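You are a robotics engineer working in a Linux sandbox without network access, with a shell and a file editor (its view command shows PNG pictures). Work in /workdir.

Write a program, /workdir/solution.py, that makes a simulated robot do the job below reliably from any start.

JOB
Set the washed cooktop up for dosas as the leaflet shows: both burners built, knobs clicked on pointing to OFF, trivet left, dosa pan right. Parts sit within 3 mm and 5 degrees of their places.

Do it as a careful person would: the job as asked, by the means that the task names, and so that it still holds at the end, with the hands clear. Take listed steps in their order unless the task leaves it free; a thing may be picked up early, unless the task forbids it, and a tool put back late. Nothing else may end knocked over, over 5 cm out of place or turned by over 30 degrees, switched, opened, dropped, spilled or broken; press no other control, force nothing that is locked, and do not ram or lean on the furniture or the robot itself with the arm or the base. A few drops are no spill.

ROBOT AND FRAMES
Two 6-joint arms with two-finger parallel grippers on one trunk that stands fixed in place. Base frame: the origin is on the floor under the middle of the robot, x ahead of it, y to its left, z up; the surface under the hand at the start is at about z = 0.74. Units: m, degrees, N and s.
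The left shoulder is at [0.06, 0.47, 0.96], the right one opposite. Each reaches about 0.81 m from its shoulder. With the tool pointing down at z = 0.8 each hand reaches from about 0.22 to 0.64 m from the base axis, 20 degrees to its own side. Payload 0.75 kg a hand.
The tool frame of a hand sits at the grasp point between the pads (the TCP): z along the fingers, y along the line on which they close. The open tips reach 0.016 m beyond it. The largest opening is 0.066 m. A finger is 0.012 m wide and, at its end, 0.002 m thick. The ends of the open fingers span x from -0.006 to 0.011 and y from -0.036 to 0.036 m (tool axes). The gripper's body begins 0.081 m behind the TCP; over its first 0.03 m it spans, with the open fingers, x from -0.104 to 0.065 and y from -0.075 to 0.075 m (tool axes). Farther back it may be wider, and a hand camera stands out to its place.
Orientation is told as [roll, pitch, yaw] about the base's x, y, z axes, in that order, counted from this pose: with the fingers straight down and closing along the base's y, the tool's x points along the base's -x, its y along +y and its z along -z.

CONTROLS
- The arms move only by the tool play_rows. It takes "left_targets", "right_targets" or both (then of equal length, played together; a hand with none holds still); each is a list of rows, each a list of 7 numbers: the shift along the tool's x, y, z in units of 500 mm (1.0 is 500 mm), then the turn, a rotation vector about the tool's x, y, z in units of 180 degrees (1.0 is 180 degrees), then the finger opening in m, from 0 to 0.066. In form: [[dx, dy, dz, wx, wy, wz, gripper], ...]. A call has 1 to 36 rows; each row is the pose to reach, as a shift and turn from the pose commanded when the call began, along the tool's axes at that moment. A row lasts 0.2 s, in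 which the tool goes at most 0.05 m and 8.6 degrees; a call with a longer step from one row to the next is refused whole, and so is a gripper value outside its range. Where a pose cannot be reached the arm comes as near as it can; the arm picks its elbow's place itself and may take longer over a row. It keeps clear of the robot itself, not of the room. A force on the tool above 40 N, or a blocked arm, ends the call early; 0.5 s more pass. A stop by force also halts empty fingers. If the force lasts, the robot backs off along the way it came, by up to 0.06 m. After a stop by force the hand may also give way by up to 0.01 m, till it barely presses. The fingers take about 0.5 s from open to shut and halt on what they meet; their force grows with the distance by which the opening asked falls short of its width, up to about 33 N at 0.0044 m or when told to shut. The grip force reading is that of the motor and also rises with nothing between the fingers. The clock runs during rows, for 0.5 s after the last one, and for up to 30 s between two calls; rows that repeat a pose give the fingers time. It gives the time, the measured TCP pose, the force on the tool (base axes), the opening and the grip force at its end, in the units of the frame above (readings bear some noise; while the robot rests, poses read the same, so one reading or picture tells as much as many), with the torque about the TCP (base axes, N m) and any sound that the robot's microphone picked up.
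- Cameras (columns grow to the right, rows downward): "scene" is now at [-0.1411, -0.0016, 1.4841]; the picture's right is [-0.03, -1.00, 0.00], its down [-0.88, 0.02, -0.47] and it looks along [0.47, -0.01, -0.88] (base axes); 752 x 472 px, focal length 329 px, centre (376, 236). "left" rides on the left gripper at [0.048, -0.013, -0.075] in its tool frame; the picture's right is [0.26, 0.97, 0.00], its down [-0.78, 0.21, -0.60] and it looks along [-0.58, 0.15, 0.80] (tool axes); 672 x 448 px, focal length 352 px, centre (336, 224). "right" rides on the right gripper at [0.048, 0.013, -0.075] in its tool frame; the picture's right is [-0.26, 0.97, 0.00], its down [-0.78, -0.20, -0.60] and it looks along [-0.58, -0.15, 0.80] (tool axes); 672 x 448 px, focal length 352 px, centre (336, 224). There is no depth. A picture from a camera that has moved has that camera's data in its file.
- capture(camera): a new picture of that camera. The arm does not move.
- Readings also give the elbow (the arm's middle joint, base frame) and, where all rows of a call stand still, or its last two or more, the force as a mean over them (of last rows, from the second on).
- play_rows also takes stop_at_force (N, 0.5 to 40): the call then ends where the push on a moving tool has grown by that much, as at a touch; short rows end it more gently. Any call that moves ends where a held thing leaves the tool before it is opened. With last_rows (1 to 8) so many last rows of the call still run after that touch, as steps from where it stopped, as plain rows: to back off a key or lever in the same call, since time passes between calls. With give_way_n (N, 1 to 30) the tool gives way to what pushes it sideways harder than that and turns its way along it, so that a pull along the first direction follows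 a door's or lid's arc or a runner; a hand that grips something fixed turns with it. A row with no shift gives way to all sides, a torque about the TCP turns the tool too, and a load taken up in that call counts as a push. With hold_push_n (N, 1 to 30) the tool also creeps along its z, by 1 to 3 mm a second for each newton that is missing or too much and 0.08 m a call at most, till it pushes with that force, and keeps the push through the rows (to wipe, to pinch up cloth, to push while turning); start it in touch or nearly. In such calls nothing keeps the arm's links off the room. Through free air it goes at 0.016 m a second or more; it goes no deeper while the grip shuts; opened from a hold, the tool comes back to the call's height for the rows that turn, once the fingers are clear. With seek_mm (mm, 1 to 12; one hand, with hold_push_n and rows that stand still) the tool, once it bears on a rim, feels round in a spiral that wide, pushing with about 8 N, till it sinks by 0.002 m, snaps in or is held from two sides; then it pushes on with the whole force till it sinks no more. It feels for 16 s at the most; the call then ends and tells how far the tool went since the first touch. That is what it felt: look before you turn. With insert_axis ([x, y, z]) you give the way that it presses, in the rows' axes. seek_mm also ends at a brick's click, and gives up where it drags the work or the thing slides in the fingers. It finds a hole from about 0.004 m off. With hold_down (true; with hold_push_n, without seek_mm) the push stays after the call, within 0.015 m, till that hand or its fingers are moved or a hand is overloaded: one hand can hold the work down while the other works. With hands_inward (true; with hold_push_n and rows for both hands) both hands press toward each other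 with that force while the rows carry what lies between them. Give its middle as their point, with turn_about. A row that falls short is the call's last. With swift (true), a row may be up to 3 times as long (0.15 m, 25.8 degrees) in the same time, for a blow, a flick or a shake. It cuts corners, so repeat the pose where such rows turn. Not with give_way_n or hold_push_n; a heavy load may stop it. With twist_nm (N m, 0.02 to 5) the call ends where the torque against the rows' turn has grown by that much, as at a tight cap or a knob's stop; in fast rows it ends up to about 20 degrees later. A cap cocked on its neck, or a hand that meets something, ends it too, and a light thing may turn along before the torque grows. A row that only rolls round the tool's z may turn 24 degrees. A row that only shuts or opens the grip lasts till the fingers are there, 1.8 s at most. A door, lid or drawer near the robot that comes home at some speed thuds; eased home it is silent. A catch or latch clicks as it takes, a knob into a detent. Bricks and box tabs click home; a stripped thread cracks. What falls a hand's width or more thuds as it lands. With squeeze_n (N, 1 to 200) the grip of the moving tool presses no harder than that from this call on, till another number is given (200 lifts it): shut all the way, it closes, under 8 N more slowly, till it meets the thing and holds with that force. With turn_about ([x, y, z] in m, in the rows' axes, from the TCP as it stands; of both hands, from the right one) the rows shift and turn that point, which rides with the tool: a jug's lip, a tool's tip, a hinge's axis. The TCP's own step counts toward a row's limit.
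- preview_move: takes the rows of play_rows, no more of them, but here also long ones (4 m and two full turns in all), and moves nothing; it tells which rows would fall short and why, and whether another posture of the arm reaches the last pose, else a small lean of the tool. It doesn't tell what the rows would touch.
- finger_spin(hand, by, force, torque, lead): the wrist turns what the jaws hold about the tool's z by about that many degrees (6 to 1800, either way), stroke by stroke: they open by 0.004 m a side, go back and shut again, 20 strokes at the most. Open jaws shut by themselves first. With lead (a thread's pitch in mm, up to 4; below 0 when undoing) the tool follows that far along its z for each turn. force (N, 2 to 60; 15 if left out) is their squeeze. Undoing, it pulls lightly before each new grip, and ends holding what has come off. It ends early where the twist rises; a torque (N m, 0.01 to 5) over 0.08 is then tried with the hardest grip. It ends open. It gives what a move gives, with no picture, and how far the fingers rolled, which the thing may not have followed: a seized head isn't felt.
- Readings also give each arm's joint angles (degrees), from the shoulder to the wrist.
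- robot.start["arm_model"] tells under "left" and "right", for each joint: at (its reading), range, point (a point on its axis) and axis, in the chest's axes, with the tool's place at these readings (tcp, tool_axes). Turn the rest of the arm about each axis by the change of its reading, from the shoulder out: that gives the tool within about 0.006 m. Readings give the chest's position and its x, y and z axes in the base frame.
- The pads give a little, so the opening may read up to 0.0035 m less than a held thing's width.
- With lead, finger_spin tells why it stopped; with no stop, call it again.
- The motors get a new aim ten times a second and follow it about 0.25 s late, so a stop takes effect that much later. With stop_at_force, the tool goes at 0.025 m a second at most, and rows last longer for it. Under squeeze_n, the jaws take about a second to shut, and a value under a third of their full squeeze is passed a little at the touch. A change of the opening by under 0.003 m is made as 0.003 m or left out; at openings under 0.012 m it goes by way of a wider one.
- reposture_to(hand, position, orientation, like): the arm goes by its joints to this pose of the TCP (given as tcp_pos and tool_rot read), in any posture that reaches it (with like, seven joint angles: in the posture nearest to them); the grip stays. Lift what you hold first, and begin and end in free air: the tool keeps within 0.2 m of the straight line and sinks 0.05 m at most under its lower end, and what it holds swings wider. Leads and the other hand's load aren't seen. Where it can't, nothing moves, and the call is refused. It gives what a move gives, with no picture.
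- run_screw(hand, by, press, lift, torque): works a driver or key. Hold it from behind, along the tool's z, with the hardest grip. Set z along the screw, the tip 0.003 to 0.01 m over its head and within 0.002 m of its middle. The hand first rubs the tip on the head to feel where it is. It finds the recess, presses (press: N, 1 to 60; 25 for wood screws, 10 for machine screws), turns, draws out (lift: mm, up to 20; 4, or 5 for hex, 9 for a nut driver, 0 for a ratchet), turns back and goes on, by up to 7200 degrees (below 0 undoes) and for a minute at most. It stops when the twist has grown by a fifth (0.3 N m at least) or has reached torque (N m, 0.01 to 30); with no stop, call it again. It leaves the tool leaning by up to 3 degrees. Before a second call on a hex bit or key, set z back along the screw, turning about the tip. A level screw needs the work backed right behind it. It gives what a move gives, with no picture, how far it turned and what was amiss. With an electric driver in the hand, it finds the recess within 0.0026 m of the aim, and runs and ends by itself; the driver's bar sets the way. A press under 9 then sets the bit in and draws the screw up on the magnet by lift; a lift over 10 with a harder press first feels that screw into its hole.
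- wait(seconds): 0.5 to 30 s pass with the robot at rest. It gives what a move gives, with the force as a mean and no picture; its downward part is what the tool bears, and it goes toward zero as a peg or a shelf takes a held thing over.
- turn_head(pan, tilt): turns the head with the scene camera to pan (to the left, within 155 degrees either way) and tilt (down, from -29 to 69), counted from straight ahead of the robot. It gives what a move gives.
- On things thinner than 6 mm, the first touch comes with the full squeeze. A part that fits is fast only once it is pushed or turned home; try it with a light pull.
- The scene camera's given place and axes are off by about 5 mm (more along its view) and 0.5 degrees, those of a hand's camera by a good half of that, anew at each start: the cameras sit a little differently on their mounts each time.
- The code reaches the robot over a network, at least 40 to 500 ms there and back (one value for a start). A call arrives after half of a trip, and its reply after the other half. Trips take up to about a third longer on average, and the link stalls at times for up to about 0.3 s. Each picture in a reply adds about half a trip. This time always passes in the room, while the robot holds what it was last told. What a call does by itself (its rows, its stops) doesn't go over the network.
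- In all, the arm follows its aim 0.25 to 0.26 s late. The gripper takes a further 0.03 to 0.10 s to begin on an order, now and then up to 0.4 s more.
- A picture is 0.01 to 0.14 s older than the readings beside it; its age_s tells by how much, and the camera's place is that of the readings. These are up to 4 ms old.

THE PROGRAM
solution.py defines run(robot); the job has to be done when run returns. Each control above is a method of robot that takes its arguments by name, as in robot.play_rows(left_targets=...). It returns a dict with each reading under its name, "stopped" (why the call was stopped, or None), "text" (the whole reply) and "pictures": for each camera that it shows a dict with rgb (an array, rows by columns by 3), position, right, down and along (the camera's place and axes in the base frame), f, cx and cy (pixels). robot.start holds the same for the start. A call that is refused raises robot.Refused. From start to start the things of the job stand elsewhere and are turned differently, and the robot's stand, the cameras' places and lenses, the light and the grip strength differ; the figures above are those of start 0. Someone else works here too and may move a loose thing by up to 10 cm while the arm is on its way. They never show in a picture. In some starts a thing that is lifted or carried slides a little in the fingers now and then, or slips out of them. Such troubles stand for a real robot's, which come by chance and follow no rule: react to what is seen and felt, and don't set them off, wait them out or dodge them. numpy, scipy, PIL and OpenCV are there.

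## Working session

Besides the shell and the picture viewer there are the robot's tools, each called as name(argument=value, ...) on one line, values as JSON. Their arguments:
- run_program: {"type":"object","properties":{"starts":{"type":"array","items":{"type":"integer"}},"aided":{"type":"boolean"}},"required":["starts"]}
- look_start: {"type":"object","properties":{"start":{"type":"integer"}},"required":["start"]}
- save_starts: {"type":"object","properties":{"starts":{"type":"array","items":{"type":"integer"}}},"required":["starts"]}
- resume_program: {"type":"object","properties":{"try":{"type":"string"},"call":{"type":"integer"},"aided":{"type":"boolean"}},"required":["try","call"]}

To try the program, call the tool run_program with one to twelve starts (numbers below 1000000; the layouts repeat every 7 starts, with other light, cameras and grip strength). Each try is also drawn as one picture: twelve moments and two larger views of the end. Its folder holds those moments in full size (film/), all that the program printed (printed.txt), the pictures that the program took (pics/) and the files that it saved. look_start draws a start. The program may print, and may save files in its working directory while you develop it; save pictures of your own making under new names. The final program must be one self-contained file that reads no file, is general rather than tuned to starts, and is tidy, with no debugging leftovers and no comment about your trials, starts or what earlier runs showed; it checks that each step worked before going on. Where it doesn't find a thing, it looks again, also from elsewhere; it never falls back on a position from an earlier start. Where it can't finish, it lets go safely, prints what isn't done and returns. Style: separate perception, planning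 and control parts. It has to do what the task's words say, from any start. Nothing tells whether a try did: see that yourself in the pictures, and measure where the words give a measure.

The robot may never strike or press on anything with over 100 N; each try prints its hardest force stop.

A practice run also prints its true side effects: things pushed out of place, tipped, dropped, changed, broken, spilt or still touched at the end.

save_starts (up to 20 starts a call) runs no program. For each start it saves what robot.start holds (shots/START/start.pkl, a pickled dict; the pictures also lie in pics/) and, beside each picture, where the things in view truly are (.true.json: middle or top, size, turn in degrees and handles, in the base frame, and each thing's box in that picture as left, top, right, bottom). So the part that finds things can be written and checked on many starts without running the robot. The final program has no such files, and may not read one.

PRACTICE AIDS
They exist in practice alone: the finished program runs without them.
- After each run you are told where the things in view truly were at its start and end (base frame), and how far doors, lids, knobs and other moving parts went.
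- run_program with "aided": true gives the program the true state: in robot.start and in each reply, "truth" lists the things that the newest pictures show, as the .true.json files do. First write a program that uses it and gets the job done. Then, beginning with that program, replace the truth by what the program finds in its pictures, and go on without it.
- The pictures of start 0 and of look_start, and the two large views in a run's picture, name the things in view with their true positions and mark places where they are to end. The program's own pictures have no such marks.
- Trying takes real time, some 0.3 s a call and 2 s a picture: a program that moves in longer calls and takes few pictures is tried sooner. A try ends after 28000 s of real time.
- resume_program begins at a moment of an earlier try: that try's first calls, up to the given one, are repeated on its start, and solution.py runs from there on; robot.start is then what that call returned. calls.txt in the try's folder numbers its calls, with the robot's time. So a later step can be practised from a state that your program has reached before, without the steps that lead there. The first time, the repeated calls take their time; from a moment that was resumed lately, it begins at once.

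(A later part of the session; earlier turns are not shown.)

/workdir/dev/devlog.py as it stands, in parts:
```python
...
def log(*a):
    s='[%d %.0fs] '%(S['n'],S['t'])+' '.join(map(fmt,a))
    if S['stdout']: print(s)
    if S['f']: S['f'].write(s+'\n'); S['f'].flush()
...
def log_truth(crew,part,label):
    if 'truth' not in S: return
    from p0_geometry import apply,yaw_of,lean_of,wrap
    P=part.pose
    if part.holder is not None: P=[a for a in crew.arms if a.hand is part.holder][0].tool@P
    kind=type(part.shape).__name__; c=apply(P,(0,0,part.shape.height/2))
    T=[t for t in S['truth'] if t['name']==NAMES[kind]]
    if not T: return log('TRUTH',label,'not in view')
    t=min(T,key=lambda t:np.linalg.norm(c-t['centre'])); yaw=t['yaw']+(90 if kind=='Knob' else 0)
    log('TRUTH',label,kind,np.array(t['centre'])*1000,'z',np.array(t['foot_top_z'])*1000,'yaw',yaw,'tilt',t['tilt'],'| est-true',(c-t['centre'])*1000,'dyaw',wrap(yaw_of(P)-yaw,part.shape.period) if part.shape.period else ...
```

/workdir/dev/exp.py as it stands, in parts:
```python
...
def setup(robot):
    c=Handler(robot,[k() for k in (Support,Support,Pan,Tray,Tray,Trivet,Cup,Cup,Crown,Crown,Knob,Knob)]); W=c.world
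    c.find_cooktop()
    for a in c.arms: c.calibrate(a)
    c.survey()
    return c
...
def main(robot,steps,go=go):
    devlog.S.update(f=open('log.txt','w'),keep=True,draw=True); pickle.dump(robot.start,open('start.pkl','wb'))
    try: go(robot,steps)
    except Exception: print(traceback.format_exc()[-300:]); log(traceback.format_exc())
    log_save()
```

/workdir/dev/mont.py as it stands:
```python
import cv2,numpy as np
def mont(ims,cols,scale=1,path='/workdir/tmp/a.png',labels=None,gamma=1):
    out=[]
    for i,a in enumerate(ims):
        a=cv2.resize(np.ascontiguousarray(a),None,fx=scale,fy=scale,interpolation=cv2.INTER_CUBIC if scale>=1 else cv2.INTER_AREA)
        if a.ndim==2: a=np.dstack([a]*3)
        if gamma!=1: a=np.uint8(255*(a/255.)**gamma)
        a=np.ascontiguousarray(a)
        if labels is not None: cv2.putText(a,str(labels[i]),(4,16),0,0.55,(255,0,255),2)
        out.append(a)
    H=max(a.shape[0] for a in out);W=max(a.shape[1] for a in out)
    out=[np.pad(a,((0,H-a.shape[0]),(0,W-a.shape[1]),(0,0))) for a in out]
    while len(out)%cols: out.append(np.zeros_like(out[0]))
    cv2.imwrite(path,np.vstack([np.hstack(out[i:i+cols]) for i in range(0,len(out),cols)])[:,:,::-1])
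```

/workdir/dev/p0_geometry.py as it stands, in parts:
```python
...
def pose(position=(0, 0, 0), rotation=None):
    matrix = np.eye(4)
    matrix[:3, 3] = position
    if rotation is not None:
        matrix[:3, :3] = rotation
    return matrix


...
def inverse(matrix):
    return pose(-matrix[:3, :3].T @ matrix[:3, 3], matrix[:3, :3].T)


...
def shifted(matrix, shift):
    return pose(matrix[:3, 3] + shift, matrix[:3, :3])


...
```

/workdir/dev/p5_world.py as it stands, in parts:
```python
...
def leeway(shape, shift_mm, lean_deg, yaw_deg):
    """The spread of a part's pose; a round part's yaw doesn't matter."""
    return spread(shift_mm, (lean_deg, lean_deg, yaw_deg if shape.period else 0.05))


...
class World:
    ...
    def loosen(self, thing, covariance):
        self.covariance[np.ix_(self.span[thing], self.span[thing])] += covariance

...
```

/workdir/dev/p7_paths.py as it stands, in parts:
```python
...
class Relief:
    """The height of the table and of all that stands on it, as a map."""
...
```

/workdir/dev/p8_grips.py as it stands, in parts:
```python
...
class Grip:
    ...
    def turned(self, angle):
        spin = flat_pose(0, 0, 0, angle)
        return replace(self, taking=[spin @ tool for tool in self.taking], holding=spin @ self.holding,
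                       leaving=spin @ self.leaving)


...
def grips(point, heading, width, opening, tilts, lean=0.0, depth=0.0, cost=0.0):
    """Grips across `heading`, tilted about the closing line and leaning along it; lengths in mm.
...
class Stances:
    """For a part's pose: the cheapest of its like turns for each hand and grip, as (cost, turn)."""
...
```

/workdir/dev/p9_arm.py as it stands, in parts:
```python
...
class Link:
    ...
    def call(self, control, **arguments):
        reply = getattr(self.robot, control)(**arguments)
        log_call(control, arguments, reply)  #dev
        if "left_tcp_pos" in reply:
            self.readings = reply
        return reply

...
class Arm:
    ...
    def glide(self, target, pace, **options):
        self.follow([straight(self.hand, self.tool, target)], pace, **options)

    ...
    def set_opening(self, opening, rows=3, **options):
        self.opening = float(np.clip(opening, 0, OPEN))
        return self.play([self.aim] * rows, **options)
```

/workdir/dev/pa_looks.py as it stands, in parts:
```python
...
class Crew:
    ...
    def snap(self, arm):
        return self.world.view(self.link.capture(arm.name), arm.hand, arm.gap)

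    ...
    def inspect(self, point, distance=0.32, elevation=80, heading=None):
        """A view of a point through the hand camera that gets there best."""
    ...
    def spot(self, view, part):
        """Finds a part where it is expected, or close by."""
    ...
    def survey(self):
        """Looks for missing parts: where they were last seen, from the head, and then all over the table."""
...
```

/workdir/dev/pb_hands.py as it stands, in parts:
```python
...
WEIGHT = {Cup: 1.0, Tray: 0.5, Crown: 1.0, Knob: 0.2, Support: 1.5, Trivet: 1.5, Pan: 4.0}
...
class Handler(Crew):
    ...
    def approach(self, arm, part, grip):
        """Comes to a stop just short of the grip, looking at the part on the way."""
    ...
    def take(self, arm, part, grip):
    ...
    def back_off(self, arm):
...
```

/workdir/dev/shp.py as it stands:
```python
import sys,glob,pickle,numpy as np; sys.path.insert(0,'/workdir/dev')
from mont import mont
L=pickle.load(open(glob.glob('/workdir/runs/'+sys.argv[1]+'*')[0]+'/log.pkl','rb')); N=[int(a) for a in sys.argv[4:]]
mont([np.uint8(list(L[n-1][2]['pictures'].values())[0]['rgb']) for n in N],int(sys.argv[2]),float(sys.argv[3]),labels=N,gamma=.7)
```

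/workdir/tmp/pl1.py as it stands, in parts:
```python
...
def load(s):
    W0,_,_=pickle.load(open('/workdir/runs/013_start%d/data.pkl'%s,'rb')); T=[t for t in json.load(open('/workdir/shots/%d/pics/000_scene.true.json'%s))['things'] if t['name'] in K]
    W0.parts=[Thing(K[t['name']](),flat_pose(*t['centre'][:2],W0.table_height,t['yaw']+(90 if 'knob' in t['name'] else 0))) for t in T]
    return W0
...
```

View /workdir/tmp/a.png

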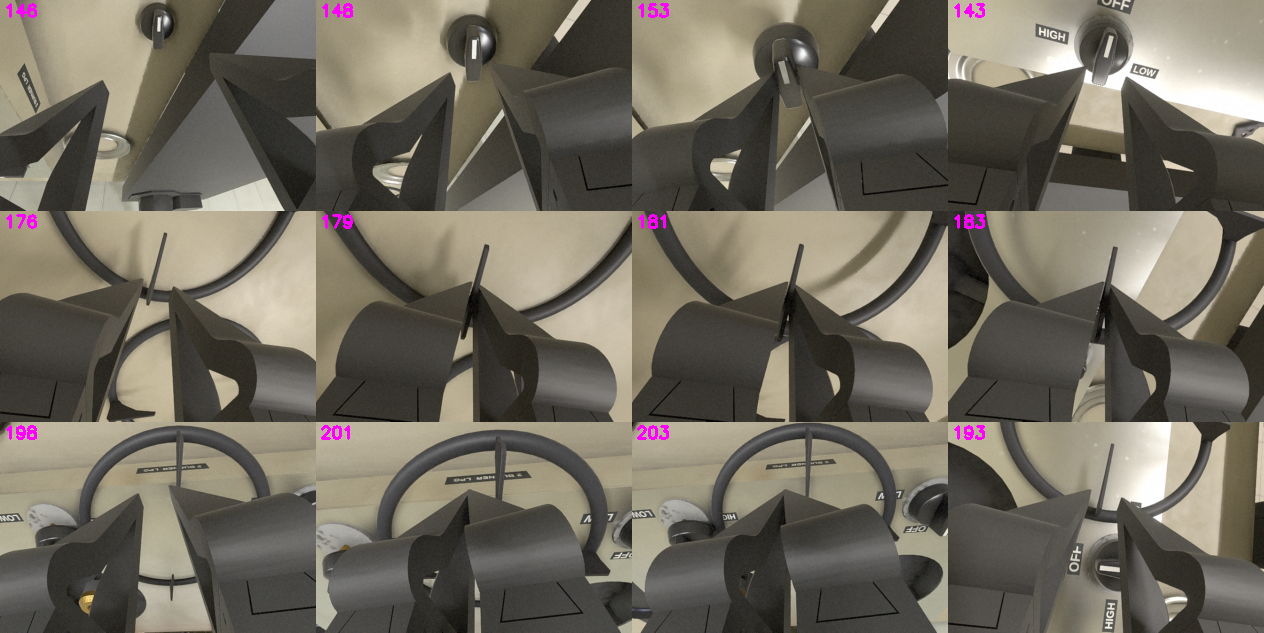

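```bash
cd /workdir; python3 - <<'E'
import pickle,numpy as np
L=pickle.load(open('runs/027_start0/log.pkl','rb'))
for n in list(range(177,190))+list(range(301,310))+list(range(317,323)):
    name,k,r=L[n-1]; h='left' if n<200 else 'right'
    if name=='play_rows': print(n,r['time_s'],r[h+'_tcp_pos'],r[h+'_contact_force'],r[h+'_wrist_torque'],r[h+'_finger_gap'],r[h+'_gripper_force'])
for t in L[306][2]['truth']:
    if 'pan' in t['name'] or 'trivet' in t['name']: print(t)
print(L[139][2]['text'][:900])
E
python3 dev/shp.py 027 2 0.9 300 302 307 311
```

```text
177 393.3 [0.5451, 0.4019, 0.7685] [-0.6, 1.0, -0.4] [-0.02, -0.1, -0.03] 0.0183 0.1
178 395.0 [0.5452, 0.4021, 0.7686] [-1.6, -0.1, -0.2] [-0.07, -0.13, -0.03] 0.0023 32.8
180 398.2 [0.5436, 0.4012, 0.8063] [0.6, -0.2, -3.2] [-0.12, 0.09, 0.0] 0.0023 33.2
182 406.3 [0.4156, 0.0324, 0.8999] [-2.5, 3.0, -1.9] [-0.09, 0.01, -0.15] 0.0023 32.8
184 411.4 [0.4368, 0.0302, 0.8719] [-4.5, 3.0, -3.7] [0.18, -0.13, 0.0] 0.0023 32.9
186 413.8 [0.4374, 0.0297, 0.8721] [-3.3, 2.4, -2.3] [0.17, -0.08, -0.01] 0.0023 33.4
187 415.7 [0.4379, 0.0301, 0.8718] [-4.0, 3.2, -2.3] [0.25, -0.1, -0.04] 0.0023 33.0
188 418.6 [0.4394, 0.0286, 0.8607] [5.8, -5.5, -1.3] [-0.02, 0.12, -0.1] 0.0023 32.8
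302 674.8 [0.5631, -0.6066, 0.7876] [-1.3, 1.3, -0.1] [-0.06, -0.06, -0.04] 0.0179 0.2
303 677.9 [0.5844, -0.5921, 0.7616] [-5.2, 1.3, 3.4] [-0.11, -0.03, -0.11] 0.0175 0.0
304 679.5 [0.5869, -0.5889, 0.7649] [-1.2, 1.1, 3.3] [-0.08, 0.24, -0.14] 0.0043 33.0
306 682.7 [0.5851, -0.5854, 0.7935] [5.1, -2.5, -13.2] [-0.12, 0.25, 0.02] 0.0055 33.4
308 684.6 [0.5897, -0.5907, 0.8055] [3.4, -3.3, -4.5] [0.03, 0.07, 0.06] 0.0175 0.1
309 687.3 [0.5718, -0.6055, 0.8213] [4.1, -1.6, -1.2] [0.02, 0.08, 0.08] 0.0175 0.1
317 706.3 [0.5774, -0.5701, 0.7618] [-3.9, 0.9, 2.5] [-0.05, -0.07, -0.03] 0.0175 0.1
318 708.0 [0.58, -0.5673, 0.765] [-1.2, 0.6, 3.7] [-0.27, -0.12, 0.17] 0.0047 32.7
320 711.2 [0.5776, -0.5605, 0.7942] [8.4, -1.9, -13.3] [-0.44, 0.46, 0.17] 0.0055 33.0
322 713.2 [0.5801, -0.5697, 0.8048] [0.8, -0.9, -5.0] [-0.16, 0.0, 0.01] 0.0172 0.0
{'name': 'washed pan support', 'centre': [0.586, 0.083, 0.85], 'size': [0.205, 0.205, 0.031], 'yaw': -45.0, 'tilt': 0, 'foot_top_z': [0.835, 0.866]}
{'name': 'washed pan support', 'centre': [0.509, 0.247, 0.814], 'size': [0.205, 0.205, 0.031], 'yaw': 11.0, 'tilt': 127, 'foot_top_z': [0.692, 0.936]}
{'name': 'washed trivet', 'centre': [0.587, 0.082, 0.866], 'size': [0.115, 0.104, 0.009], 'yaw': -90.0, 'tilt': 0, 'foot_top_z': [0.861, 0.87]}
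{'name': 'washed dosa pan', 'centre': [0.671, -0.51, 0.766], 'size': [0.351, 0.251, 0.026], 'yaw': 1.0, 'tilt': 8, 'foot_top_z': [0.724, 0.808]}
time_s: 317.9
left_tcp_pos: [0.418, 0.0925, 0.8709]
left_tool_rot: [-1.7, -0.6, 177.6]
left_contact_force: [1.9, -1.1, -1.1]
left_mean force: [1.48, -1.92, -0.1]
left_wrist_torque: [0.03, 0.01, -0.02]
left_finger_gap: 0.0125
left_gripper_force: 33.0
left_joint angles: [46.8, 39.7, 0.0, 66.2, -0.9, 75.7, -135.4]
left_elbow: [0.2219, 0.297, 1.1528]
right_tcp_pos: [0.2703, -0.5156, 1.0836]
right_tool_rot: [0.5, 1.5, -1.2]
right_contact_force: [-0.6, 0.2, 0.4]
right_mean force: [-0.4, 0.42, 0.04]
right_wrist_torque: [0.0, -0.01, -0.06]
right_finger_gap: 0.0659
right_gripper_force: 0.1
right_joint angles: [-12.5, -26.0, 0.0, 110.7, 0.2, 96.9, -11.2]
right_elbow: [-0.016, -0.453, 1.2561]
left joints allow a turn about the tool's z of: [40.0, -310.0]
chest position: [-0.0, -0.0001, 0.9601]
chest axes: [[1.0, 0.0, 0.0], [0.0, 1.0, 0.0], [0.0, 0.0, 1.0]]
head pan, tilt: [0.0, 52.1]
heard: snapTraceback (most recent call last):
  File "/workdir/dev/shp.py", line 4, in <module>
    mont([np.uint8(list(L[n-1][2]['pictures'].values())[0]['rgb']) for n in N],int(sys.argv[2]),float(sys.argv[3]),labels=N,gamma=.7)
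                   ~~~~~~~~~~~~~~~~~~~~~~~~~~~~~~~~~~~~^^^
IndexError: list index out of range
```

View /workdir/tmp/a.png

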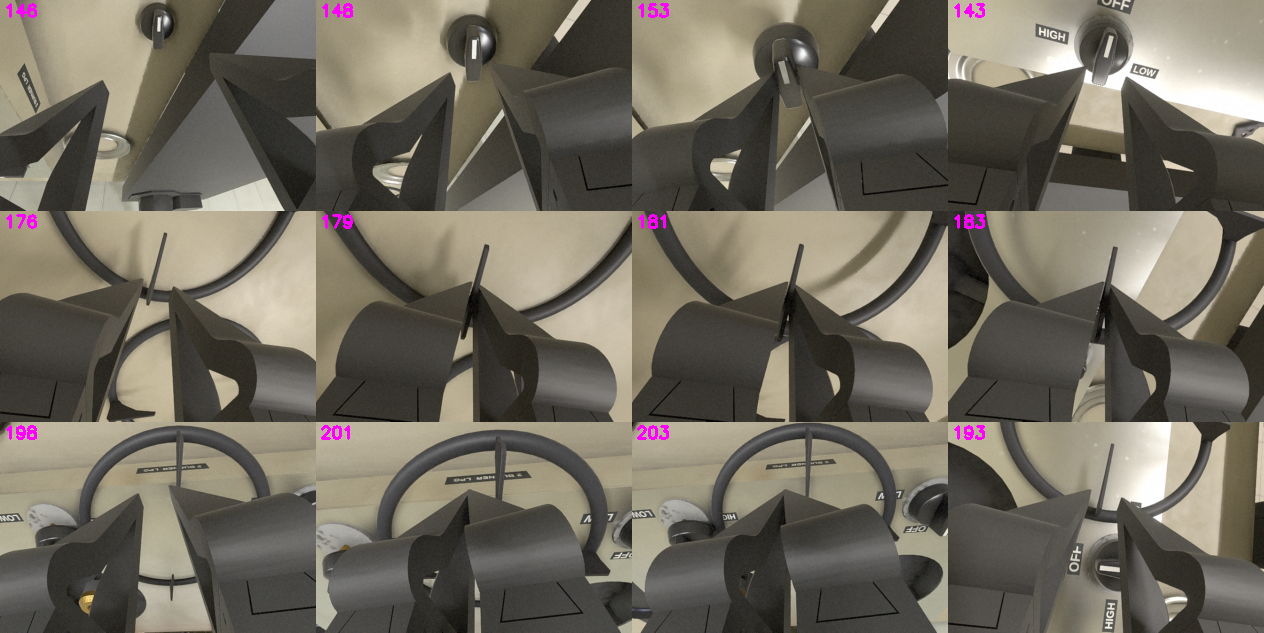

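```bash
cd /workdir; python3 - <<'E'
import pickle
L=pickle.load(open('runs/027_start0/log.pkl','rb'))
print([n+1 for n in range(294,312) if L[n][0]=='capture'])
E
python3 dev/shp.py 027 2 0.9 301 305 307 311
```

```text
[295, 299, 301, 305, 307, 311]
```

View /workdir/tmp/a.png

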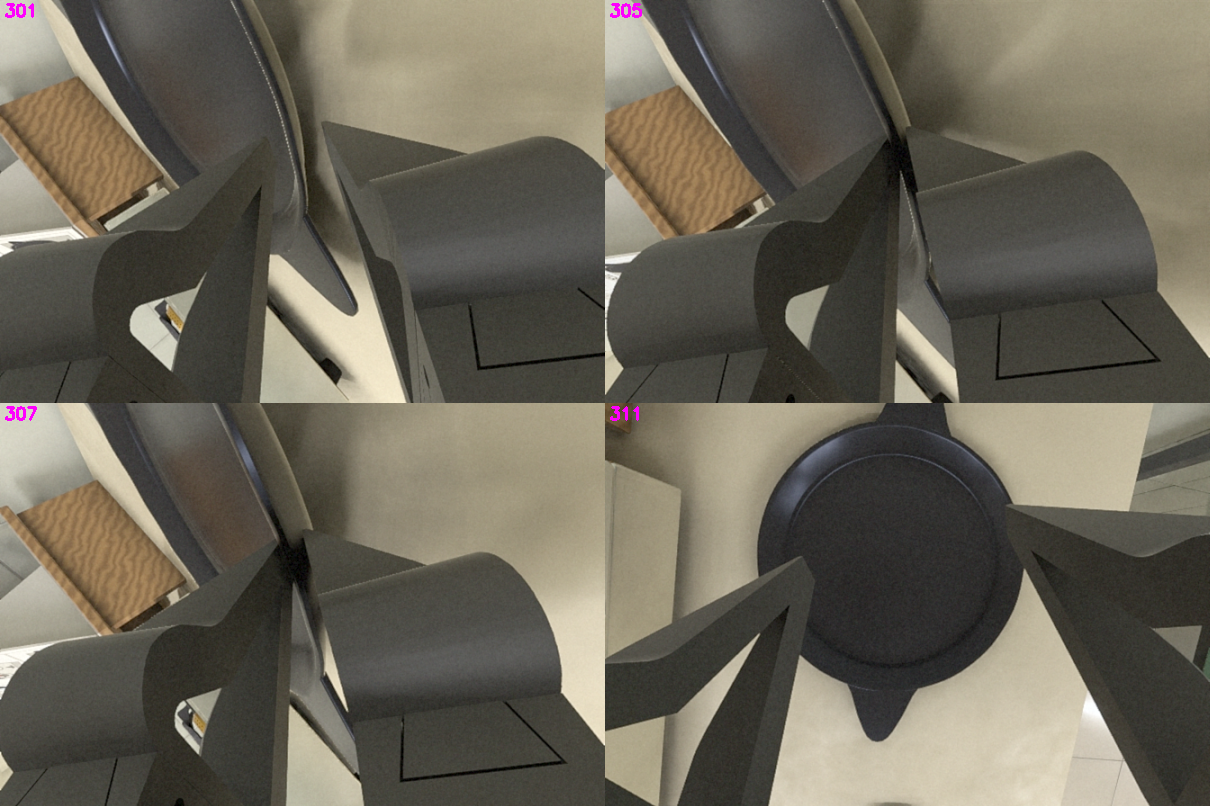

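```bash
cd /workdir; cat > dev/e1.py <<'E'
from exp import *
def arm_of(c,n): return [a for a in c.arms if a.name==n][0]
def best_take(c,arm,part,G,step=15):
    S=Stances(Relief(c.world,[part]),part.shape,part.pose)
    cand=[(S.cost(arm.hand,g.turned(a),True),i,a) for i,g in enumerate(G) for a in range(0,360,part.shape.period or step)]
    cost,i,a=min(cand); log('take cost',cost,i,a); return G[i].turned(a) if np.isfinite(cost) else None
def state(c,arm,part,label):
    r=c.link.readings; c.world.loosen(part,leeway(part.shape,2,5,2)); c.spot(c.snap(arm),part)
    log(label,'F',r[arm.name+'_contact_force'],'T',r[arm.name+'_wrist_torque'],'gap',arm.gap/MM); log_truth(c,part,label)
def trial(c,arm,part,G,name,lifts=(.03,.03),wait=8):
    log('=====',name); g=best_take(c,arm,part,G)
    if g is None: return
    try:
        c.take(arm,part,g); low=shifted(arm.tool,-.04*UP)
        for h in lifts: arm.glide(shifted(arm.tool,h*UP),SLOW); state(c,arm,part,'up')
        c.link.call('wait',seconds=wait); state(c,arm,part,'waited')
        arm.glide(shifted(arm.tool,-.015*UP),SLOW); state(c,arm,part,'down')
        arm.glide(low,SLOW,free=False); state(c,arm,part,'back')
        arm.load=0; arm.glide(arm.tool,CREEP,free=False); arm.set_opening(g.opening,rows=4)
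    except Setback as e: log('SETBACK',e)
    c.back_off(arm); arm.glide(shifted(arm.tool,.04*UP),SLOW); c.survey()
def go1(robot,steps):
    c=setup(robot); W=c.world; L,R=arm_of(c,'left'),arm_of(c,'right')
    sup=max((p for p in W.parts if type(p.shape) is Support),key=lambda p:p.pose[1,3]); pan=[p for p in W.parts if type(p.shape) is Pan][0]
    trial(c,L,sup,grips((71,0,10.5),90,54,66,[0]),'edge 0')
    trial(c,L,sup,grips((71,0,10.5),90,54,66,[-24,24]),'edge 24')
    trial(c,L,sup,grips((71,0,10.5),90,54,66,[0],lean=8),'edge lean 8')
    trial(c,L,sup,[g.turned(45) for g in grips((96,0,0),90,11,24,[0])],'bar 0')
    trial(c,L,sup,[g.turned(45) for g in grips((96,0,0),90,11,24,[-24,24])],'bar 24')
    WEIGHT[Pan]=6
    trial(c,R,pan,[g.turned(a) for a in range(30,151,10) for g in grips((112,0,14.5),90,4,12,[0],lean=47,depth=11)],'pan',lifts=(.03,.03,.03,.03))
E
cat > solution.py <<'E'
import sys; sys.path.insert(0,'/workdir/dev')
from e1 import *
def run(robot):
    main(robot,None,go1)
E
```

```text
(no output)
```

run_program(starts=[0], aided=true)

```text
start 0: the program ran to its end; ended at 399 s after 166 calls; force stops 0; side effects: none; picture: runs/028_start0/film.png
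truly, at the start (base frame, m): burner cup middle [0.351, 0.064, 0.777], turned -77.0 degrees; washed drip tray middle [0.29, 0.222, 0.747], turned -92.0 degrees; brass burner crown middle [0.352, -0.121, 0.748], turned -120.0 degrees; washed pan support middle [0.586, 0.337, 0.755], turned -59.0 degrees; burner cup middle [0.34, -0.023, 0.776], turned -108.0 degrees; washed drip tray middle [0.32, -0.55, 0.747], turned -99.0 degrees; brass burner crown middle [0.257, -0.075, 0.748], turned -92.0 degrees; washed pan support middle [0.412, 0.473, 0.755], turned -39.0 degrees; washed trivet middle [0.291, -0.299, 0.745], turned -61.0 degrees; washed dosa pan middle [0.672, -0.513, 0.753], turned 2.0 degrees; cooktop knob middle [0.249, 0.061, 0.756], turned -30.0 degrees; cooktop knob middle [0.232, -0.158, 0.756], turned -165.0 degrees
truly, at the end (base frame, m): burner cup middle [0.351, 0.064, 0.777], turned -77.0 degrees; washed drip tray middle [0.29, 0.222, 0.747], turned -92.0 degrees; brass burner crown middle [0.352, -0.121, 0.748], turned -120.0 degrees; washed pan support middle [0.586, 0.337, 0.755], turned -59.0 degrees; burner cup middle [0.34, -0.023, 0.776], turned -108.0 degrees; washed drip tray middle [0.32, -0.55, 0.747], turned -99.0 degrees; brass burner crown middle [0.257, -0.075, 0.748], turned -92.0 degrees; washed pan support middle [0.415, 0.473, 0.755], turned -36.0 degrees; washed trivet middle [0.291, -0.299, 0.745], turned -61.0 degrees; washed dosa pan middle [0.678, -0.503, 0.753], turned -20.0 degrees; cooktop knob middle [0.249, 0.061, 0.756], turned -30.0 degrees; cooktop knob middle [0.232, -0.158, 0.756], turned -165.0 degrees
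```

```bash
cd /workdir; sed -n '/=====/,$p' runs/028_start0/log.txt | grep -v "short\|  fit \|settle\|sighting\|TRUTH before" | sed 's/dyaw/dy/; s/TRUTH//; s/est-true//' | cut -c1-150 | head -150
```

```text
[31 80s] ===== edge 0
[31 80s] take cost 0.327 0 0
[37 112s] at grip [-0.81 -0.44  3.8  -0.08 -0.32  0.37] dz -3.8
[38 114s] gap 53 33.1
[39 114s]  closed Support [411. 471. 755.] z [740. 771.] yaw -39 tilt 0 |  [ 6.81 -0.84  1.13] dy 0.678 lean 0.423
[41 117s] gap 53 in hand [-1.65 -0.89  4.36 -0.27  0.02  0.16] [0.9, -0.8, -2.4]
[41 117s]  lifted Support [413. 472. 795.] z [779. 812.] yaw -39 tilt 0 |  [ 6.2  -1.33  1.45] dy 0.507 lean 0.746
[43 120s] up F [-0.8, -0.7, -3.3] T [0.16, -0.16, -0.01] gap 53
[43 120s]  up Support [413. 472. 825.] z [809. 842.] yaw -39 tilt 0 |  [ 6.42 -0.9   1.05] dy 0.283 lean 0.878
[45 124s] up F [2.2, 0.6, -3.0] T [0.19, -0.13, 0.06] gap 53
[45 124s]  up Support [414. 472. 855.] z [839. 871.] yaw -39 tilt 0 |  [ 6.81 -0.68  0.28] dy 0.399 lean 0.999
[47 133s] waited F [0.0, -1.1, -2.9] T [0.18, -0.15, 0.05] gap 53
[47 133s]  waited Support [414. 473. 855.] z [839. 871.] yaw -39 tilt 0 |  [ 6.29 -1.61  0.94] dy 0.418 lean 0.783
[49 136s] down F [-0.5, 0.9, -3.8] T [0.07, -0.18, -0.05] gap 53
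[49 136s]  down Support [413. 473. 838.] z [822. 855.] yaw -39 tilt 0 |  [ 5.97 -0.7   0.78] dy 0.118 lean 0.639
[51 140s] back F [-1.1, -0.7, -1.2] T [-0.05, -0.1, 0.01] gap 53
[51 140s]  back Support [412. 472. 755.] z [740. 771.] yaw -39 tilt 0 |  [ 6.95 -1.1   1.04] dy 0.537 lean 0.457
[53 144s] MISSING pan support [419.07 470.95 740.93]
[57 156s] found pan support [418.18 470.4  740.21] 51.4 2.09
[57 156s] ===== edge 24
[57 156s] take cost 0.327 0 0
[62 170s] at grip [-1.29 -0.85  2.58  0.18 -0.06 -0.03] dz -2.88
[63 172s] gap 53.8 33
[64 172s]  closed Support [411. 471. 755.] z [740. 771.] yaw -39 tilt 0 |  [ 5.68  0.37 -0.19] dy 0.414 lean 0.273
[66 175s] gap 53.8 in hand [-1.27  0.64  2.57 -0.41 -0.26  0.06] [-1.5, -0.7, -2.1]
[66 175s]  lifted Support [410. 470. 795.] z [778. 811.] yaw -39 tilt 0 |  [ 5.69 -0.14 -1.22] dy 0.552 lean 0.265
[68 178s] up F [2.9, 0.7, -4.7] T [0.07, -0.04, -0.05] gap 53.8
[68 178s]  up Support [410. 471. 823.] z [807. 840.] yaw -39 tilt 0 |  [ 5.62 -1.01 -0.44] dy 0.572 lean 0.343
[70 182s] up F [0.1, 0.4, -4.2] T [0.09, -0.08, -0.06] gap 53.8
[70 182s]  up Support [411. 471. 852.] z [837. 868.] yaw -39 tilt 0 |  [ 5.16 -0.95 -0.78] dy 0.452 lean 0.606
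[72 191s] waited F [0.8, 0.5, -2.6] T [0.1, -0.09, -0.07] gap 53.8
[72 191s]  waited Support [411. 471. 853.] z [837. 868.] yaw -39 tilt 0 |  [ 5.39 -0.72 -1.46] dy 0.389 lean 0.696
[74 193s] down F [1.9, 0.8, -4.8] T [0.08, -0.1, -0.06] gap 53.8
[74 193s]  down Support [411. 471. 836.] z [820. 852.] yaw -39 tilt 0 |  [ 5.32 -0.44 -1.23] dy 0.471 lean 0.629
[76 198s] back F [-5.4, -2.5, -1.3] T [0.3, -0.24, 0.01] gap 53.8
[76 198s]  back Support [409. 470. 756.] z [740. 772.] yaw -39 tilt 0 |  [ 5.66  0.01 -0.56] dy 0.0529 lean 0.467
[78 201s] MISSING pan support [414.84 470.07 740.34]
[82 213s] found pan support [413.94 468.93 739.91] 50.6 2.09
[82 213s] ===== edge lean 8
[82 213s] take cost 0.327 0 0
[87 228s] at grip [ 0.49 -0.6   2.2  -0.09  0.12 -0.07] dz -2.27
[88 229s] gap 53.8 32.3
[89 229s]  closed Support [410. 471. 767.] z [740. 795.] yaw -39 tilt 7 |  [ 6.39 -0.88 -2.28] dy -0.424 lean 6.03
[91 233s] gap 53.8 in hand [-1.54  0.3  13.1   0.01  7.4   0.23] [5.8, 1.3, -3.1]
[91 233s]  lifted Support [412. 471. 807.] z [780. 835.] yaw -39 tilt 7 |  [ 6.7  -0.07 -0.09] dy -0.147 lean 6.51
[93 236s] up F [5.1, 0.6, -3.6] T [0.02, -0.03, 0.01] gap 53.8
[93 236s]  up Support [414. 472. 836.] z [809. 864.] yaw -39 tilt 6 |  [ 6.34 -0.59  0.36] dy -0.117 lean 6.41
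[95 239s] up F [-1.3, -1.2, -3.8] T [0.2, 0.03, 0.03] gap 53.8
[95 239s]  up Support [413. 472. 866.] z [838. 893.] yaw -39 tilt 7 |  [ 6.78 -1.15 -0.2 ] dy 0.113 lean 6.61
[97 248s] waited F [0.8, -0.2, -2.2] T [0.19, -0.05, 0.06] gap 53.8
[97 248s]  waited Support [414. 472. 866.] z [838. 894.] yaw -39 tilt 7 |  [ 6.5  -0.94 -0.02] dy 0.112 lean 6.48
[99 251s] down F [0.8, -1.3, -3.7] T [0.2, 0.01, -0.11] gap 53.8
[99 251s]  down Support [413. 472. 851.] z [823. 879.] yaw -39 tilt 7 |  [ 6.69 -1.37 -0.27] dy -0.00837 lean 6.61
[101 256s] back F [-1.2, 0.7, -1.7] T [0.09, -0.1, -0.08] gap 53.8
[101 256s]  back Support [412. 471. 767.] z [739. 795.] yaw -39 tilt 7 |  [ 6.5  -0.3   0.18] dy -0.122 lean 6.55
[103 259s] MISSING pan support [418.37 469.1  752.12]
[107 271s] found pan support [416.46 468.3  739.66] 50.9 2.08
[107 271s] ===== bar 0
[107 271s] take cost 0.327 0 90
[112 284s] at grip [ 0.05 -0.93 -0.27 -0.06  0.   -0.04] dz 0.267
[113 285s] gap 9 33.6
[114 285s]  closed Support [409. 469. 755.] z [740. 771.] yaw -39 tilt 0 |  [ 4.42 -0.26  0.54] dy 0.115 lean 0.955
[116 289s] gap 9 in hand [ 0.59  0.92 -0.34 -2.01 -0.37  2.16] [-0.2, 1.1, -3.3]
[116 289s]  lifted Support [410. 470. 775.] z [732. 818.] yaw -40 tilt 11 |  [ 2.74  0.13 18.52] dy 3.2 lean 1.82
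[117 292s] STOP play_rows stopped in row 8 (left hand): the held thing left the tool; the commanded pose is now the measured one
[117 292s] SETBACK stopped in row 8 (left hand): the held thing left the tool; the commanded pose is now the measured one
[117 292s] MISSING pan support [414.83 470.25 807.82]
[122 303s] found pan support [418.04 469.95 739.62] 51.4 2.09
[122 303s] ===== bar 24
[122 303s] take cost 0.327 0 90
[127 316s] at grip [-1.41  0.43 -1.36 -0.19 -0.12 -0.22] dz 0.672
[128 317s] gap 8.6 32.9
[129 317s]  closed Support [413. 471. 755.] z [740. 771.] yaw -39 tilt 0 |  [ 3.72 -1.37  0.94] dy 1.7 lean 2.17
[131 321s] gap 9 in hand [ 2.83  3.87  0.85 -3.37  0.27 -5.66] [3.2, -0.9, -6.9]
[131 321s]  lifted Support [415. 474. 775.] z [731. 819.] yaw -38 tilt 12 |  [ 2.39  0.08 21.67] dy -6.53 lean 3.33
[132 324s] STOP play_rows stopped in row 8 (left hand): the held thing left the tool; the commanded pose is now the measured one
[132 324s] SETBACK stopped in row 8 (left hand): the held thing left the tool; the commanded pose is now the measured one
[132 324s] MISSING pan support [419.58 474.18 810.3 ]
[137 335s] found pan support [421.12 471.57 739.53] 53.9 2.08
[137 335s] ===== pan
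[137 335s] take cost 0.327 0 180
[144 353s] at grip [-2.65 -1.83 -1.04 -0.08 -0.45  0.04] dz -0.632
[145 355s] gap 4.7 33.3
[146 355s]  closed Pan [ 672. -513.  753.] z [740. 766.] yaw 2 tilt 0 |  [ 5.47 -0.23 -0.84] dy -0.292 lean 0.318
[148 358s] gap 6.2 in hand [  7.18  -3.31 -16.83  -2.79   6.56  -1.01] [1.7, -1.3, -12.9]
[148 358s]  lifted Pan [ 671. -511.  766.] z [725. 808.] yaw -1 tilt 8 |  [13.49 -2.78 -2.6 ] dy 1.31 lean 7.38
[150 361s] up F [2.7, -1.7, -15.9] T [-0.38, 0.52, -0.08] gap 9
[150 361s]  up Pan [ 667. -512.  777.] z [712. 842.] yaw -3 tilt 14 |  [17.52  1.22  9.42] dy 2.87 lean 20.6
[152 364s] up F [3.9, -2.1, -15.2] T [-0.55, 0.54, 0.06] gap 11.3
[152 364s]  up Pan [ 664. -513.  789.] z [699. 879.] yaw -4 tilt 21 |  [17.1   1.01  6.9 ] dy 3.45 lean 26.8
[154 368s] up F [0.0, 0.5, -12.5] T [-0.39, 0.32, 0.23] gap 10.1
[154 368s]  up Pan [ 664. -514.  800.] z [689. 911.] yaw -8 tilt 28 |  [15.83  7.5  25.58] dy 8.05 lean 26.6
[156 371s] up F [2.8, -0.3, -14.7] T [-0.58, 0.38, -0.03] gap 11.7
[156 371s]  up Pan [ 657. -516.  813.] z [681. 945.] yaw -11 tilt 34 |  [20.94 13.03 37.03] dy 11.3 lean 26.8
[158 380s] waited F [0.5, 0.5, -14.2] T [-0.53, 0.62, -0.03] gap 12.1
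[158 380s]  waited Pan [ 657. -516.  814.] z [680. 948.] yaw -11 tilt 35 |  [21.5  12.83 38.58] dy 11.2 lean 26.7
[160 383s] down F [-3.6, 2.0, -9.7] T [-0.37, 0.51, 0.16] gap 11.7
[160 383s]  down Pan [ 662. -518.  808.] z [679. 937.] yaw -13 tilt 33 |  [23.7  19.87 22.82] dy 9.77 lean 59.7
[161 386s] STOP play_rows stopped in row 8 (right hand): the held thing left the tool; the commanded pose is now the measured one
[161 386s] SETBACK stopped in row 8 (right hand): the held thing left the tool; the commanded pose is now the measured one
[161 386s] MISSING dosa pan [ 690.1  -516.92  808.32]
[166 398s] found dosa pan [ 686.3  -502.84  740.02] 160 2.14
```

```bash
cd /workdir
python3 - <<'E'
import json,glob
for i in list(range(7))+[7]:
    T=json.load(open('shots/%d/pics/000_scene.true.json'%i))['things']
    print(i,[(t['name'][7:],t['centre'][:2],t['yaw']) for t in T if 'pan' in t['name'] or 'trivet' in t['name']],[(t['name'],t['centre']) for t in T if 'washed' not in t['name'] and 'burner' not in t['name'] and 'knob' not in t['name']])
import pickle
s=pickle.load(open('shots/0/start.pkl','rb')); print(s['arm_model']['right']['range'])
E
ls runs/028_start0/film; python3 - <<'E'
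import sys; sys.path.insert(0,'/workdir/dev')
from mont import mont
import cv2,glob
F=sorted(glob.glob('/workdir/runs/028_start0/film/*'))
mont([cv2.imread(f)[:,:,::-1] for f in F[-3:]]+[cv2.imread('/workdir/runs/010_start1/pics/005_scene.png')[:,:,::-1]],2,0.9)
E
```

```text
0 [('pan support', [0.586, 0.337], -59.0), ('pan support', [0.412, 0.473], -39.0), ('trivet', [0.291, -0.299], -61.0), ('dosa pan', [0.672, -0.513], 2.0)] []
1 [('pan support', [0.608, 0.325], -50.0), ('pan support', [0.329, 0.466], -42.0), ('trivet', [0.339, -0.311], -91.0), ('dosa pan', [0.62, -0.458], -3.0)] []
2 [('pan support', [0.646, 0.378], -80.0), ('pan support', [0.396, 0.511], -36.0), ('trivet', [0.314, -0.242], -110.0), ('dosa pan', [0.645, -0.43], -12.0)] []
3 [('pan support', [0.704, 0.391], -58.0), ('pan support', [0.37, 0.474], -35.0), ('trivet', [0.28, -0.293], -90.0), ('dosa pan', [0.615, -0.484], -17.0)] []
4 [('pan support', [0.702, 0.396], -62.0), ('pan support', [0.4, 0.527], -42.0), ('trivet', [0.293, -0.246], -95.0), ('dosa pan', [0.648, -0.463], 7.0)] []
5 [('pan support', [0.613, 0.321], -93.0), ('pan support', [0.345, 0.455], -40.0), ('trivet', [0.281, -0.291], -87.0), ('dosa pan', [0.624, -0.47], -6.0)] []
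6 [('pan support', [0.674, 0.35], -76.0), ('pan support', [0.378, 0.457], -51.0), ('trivet', [0.244, -0.286], -89.0), ('dosa pan', [0.652, -0.515], 23.0)] []
7 [('pan support', [0.586, 0.337], -59.0), ('pan support', [0.412, 0.473], -39.0), ('trivet', [0.291, -0.299], -61.0), ('dosa pan', [0.672, -0.513], 2.0)] []
[[-175.0, 175.0], [-104.0, 70.0], [0.0, 0.0], [2.0, 178.0], [-175.0, 175.0], [-105.0, 126.0], [-175.0, 175.0]]
00_0s.png
01_12s.png
02_43s.png
03_70s.png
04_103s.png
05_124s.png
06_150s.png
07_191s.png
08_225s.png
09_289s.png
10_345s.png
11_399s.png
```

View /workdir/runs/028_start0/film.png

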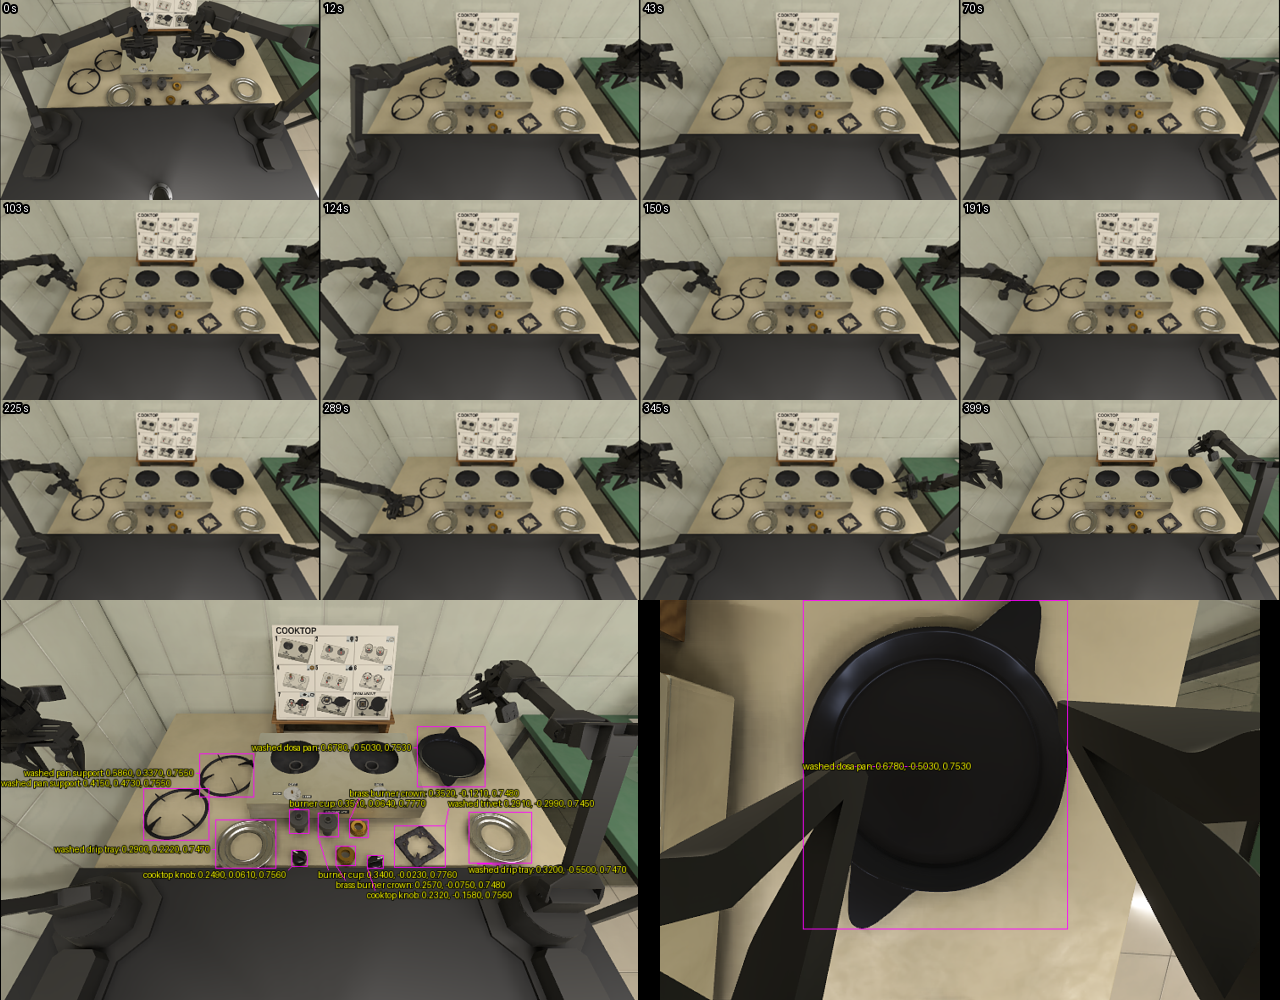

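```bash
cd /workdir; cat > dev/e2.py <<'E'
from e1 import *
def go2(robot,steps):
    c=setup(robot); W=c.world; L,R=arm_of(c,'left'),arm_of(c,'right')
    pan=[p for p in W.parts if type(p.shape) is Pan][0]
    for pt,d,el,h in (((.19,-.2,.76),.3,25,110),((.38,-.32,.76),.25,25,50),((.19,-.42,.76),.25,35,180)):
        try: c.inspect(np.array(pt),d,el,h); log('pic',c.link.readings['right_tcp_pos'])
        except Setback as e: log(e)
    for r in (131,141,151,163):
        log('=====',r); G=grips((r,0,13),0,50,66,[0]); g=best_take(c,R,pan,G)
        try:
            c.approach(R,pan,g); R.glide(pan.pose@g.holding,SLOW,free=False); R.set_opening(0,rows=6,squeeze_n=200)
            log('gap',R.gap/MM,'tool in pan',(inverse(pan.pose)@R.tool)[:3,3]/MM); c.snap(R); c.link.call('wait',seconds=4)
            log('gap',R.gap/MM,'tool in pan',(inverse(pan.pose)@R.tool)[:3,3]/MM,c.link.readings['right_contact_force'])
            if r in (131,151):
                R.load=5; low=R.tool
                for dz in (.02,.02,-.02):
                    R.glide(shifted(R.tool,dz*UP),SLOW,free=False); c.link.call('wait',seconds=2); c.snap(R); log(dz,'gap',R.gap/MM,c.link.readings['right_contact_force'],c.link.readings['right_wrist_torque']); log_truth(c,pan,'')
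                R.glide(low,SLOW,free=False); R.load=0; R.glide(low,SLOW,free=False)
            R.set_opening(OPEN); R.glide(shifted(R.tool,.05*UP),SLOW)
        except Setback as e: log('SETBACK',e); c.back_off(R); c.survey()
E
sed -i 's/e1/e2/; s/go1/go2/' solution.py
```

```text
(no output)
```

run_program(starts=[0], aided=true)

```text
start 0: the program ran to its end; ended at 247 s after 101 calls; force stops 0; side effects: none; picture: runs/029_start0/film.png
truly, at the start (base frame, m): burner cup middle [0.351, 0.064, 0.777], turned -77.0 degrees; washed drip tray middle [0.29, 0.222, 0.747], turned -92.0 degrees; brass burner crown middle [0.352, -0.121, 0.748], turned -120.0 degrees; washed pan support middle [0.586, 0.337, 0.755], turned -59.0 degrees; burner cup middle [0.34, -0.023, 0.776], turned -108.0 degrees; washed drip tray middle [0.32, -0.55, 0.747], turned -99.0 degrees; brass burner crown middle [0.257, -0.075, 0.748], turned -92.0 degrees; washed pan support middle [0.412, 0.473, 0.755], turned -39.0 degrees; washed trivet middle [0.291, -0.299, 0.745], turned -61.0 degrees; washed dosa pan middle [0.672, -0.513, 0.753], turned 2.0 degrees; cooktop knob middle [0.249, 0.061, 0.756], turned -30.0 degrees; cooktop knob middle [0.232, -0.158, 0.756], turned -165.0 degrees
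truly, at the end (base frame, m): burner cup middle [0.351, 0.064, 0.777], turned -77.0 degrees; washed drip tray middle [0.29, 0.222, 0.747], turned -92.0 degrees; brass burner crown middle [0.352, -0.121, 0.748], turned -120.0 degrees; washed pan support middle [0.586, 0.337, 0.755], turned -59.0 degrees; burner cup middle [0.34, -0.023, 0.776], turned -108.0 degrees; washed drip tray middle [0.32, -0.55, 0.747], turned -99.0 degrees; brass burner crown middle [0.257, -0.075, 0.748], turned -92.0 degrees; washed pan support middle [0.412, 0.473, 0.755], turned -39.0 degrees; washed trivet middle [0.291, -0.299, 0.745], turned -61.0 degrees; washed dosa pan middle [0.689, -0.512, 0.753], turned 2.0 degrees; cooktop knob middle [0.249, 0.061, 0.756], turned -30.0 degrees; cooktop knob middle [0.232, -0.158, 0.756], turned -165.0 degrees
```

```bash
cd /workdir; sed -n '/ pic /,$p' runs/029_start0/log.txt | grep -v "short\|  fit \|settle\|sighting\|TRUTH before" | sed 's/dyaw/dy/; s/TRUTH//; s/est-true.*//' | cut -c1-150 | head -60; python3 dev/shp.py 029 2 0.9 $(grep " pic " runs/029_start0/log.txt | sed 's/^\[\([0-9]*\) .*/\1/')
```

```text
[33 103s] pic [0.2271, -0.315, 0.9321]
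[35 107s] pic [0.3056, -0.4088, 0.8724]
[37 112s] pic [0.3113, -0.4287, 0.8611]
[37 112s] ===== 131
[37 112s] take cost 0.327 1 180
[43 128s] gap 61.2 tool in pan [-127.07    0.49   28.09]
[45 133s] gap 61.2 tool in pan [-127.08    0.47   28.09] [-1.0, 1.1, 0.3]
[48 138s] 0.02 gap 57.7 [-0.6, -0.4, -8.3] [0.06, 0.02, 0.07]
[48 138s]   Pan [ 674. -513.  759.] z [735. 783.] yaw 2 tilt 4 | 
[51 144s] 0.02 gap 54.2 [4.7, -1.0, -7.4] [0.07, 0.14, 0.0]
[51 144s]   Pan [ 675. -513.  765.] z [730. 800.] yaw 2 tilt 7 | 
[54 149s] -0.02 gap 53.8 [-0.9, 0.8, -5.0] [0.2, 0.14, 0.02]
[54 149s]   Pan [ 676. -513.  756.] z [737. 775.] yaw 2 tilt 2 | 
[58 159s] ===== 141
[58 159s] take cost 0.327 1 180
[65 172s] gap 53.8 tool in pan [-136.13   -0.9    28.81]
[67 177s] gap 53.8 tool in pan [-136.14   -0.9    28.81] [1.9, -0.4, 0.4]
[69 182s] ===== 151
[69 182s] take cost 0.327 1 180
[76 195s] gap 44.5 tool in pan [-147.2    -0.44   28.21]
[78 200s] gap 44.5 tool in pan [-147.22   -0.49   28.19] [3.8, 0.9, 0.1]
[81 206s] 0.02 gap 41.3 [7.1, -2.2, -7.4] [0.03, 0.17, 0.05]
[81 206s]   Pan [ 682. -513.  759.] z [735. 783.] yaw 2 tilt 4 | 
[84 211s] 0.02 gap 37.1 [3.7, 0.1, -5.9] [-0.07, 0.15, -0.03]
[84 211s]   Pan [ 684. -512.  766.] z [730. 802.] yaw 2 tilt 7 | 
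[87 217s] -0.02 gap 35.5 [-0.6, -0.3, -5.8] [0.07, -0.05, 0.03]
[87 217s]   Pan [ 686. -513.  757.] z [736. 779.] yaw 2 tilt 3 | 
[91 226s] ===== 163
[91 226s] take cost 0.327 1 180
[97 238s] gap 34.3 tool in pan [-159.73   -0.29   29.33]
[99 242s] gap 34.3 tool in pan [-159.74   -0.32   29.3 ] [-3.1, 1.9, 0.3]
```

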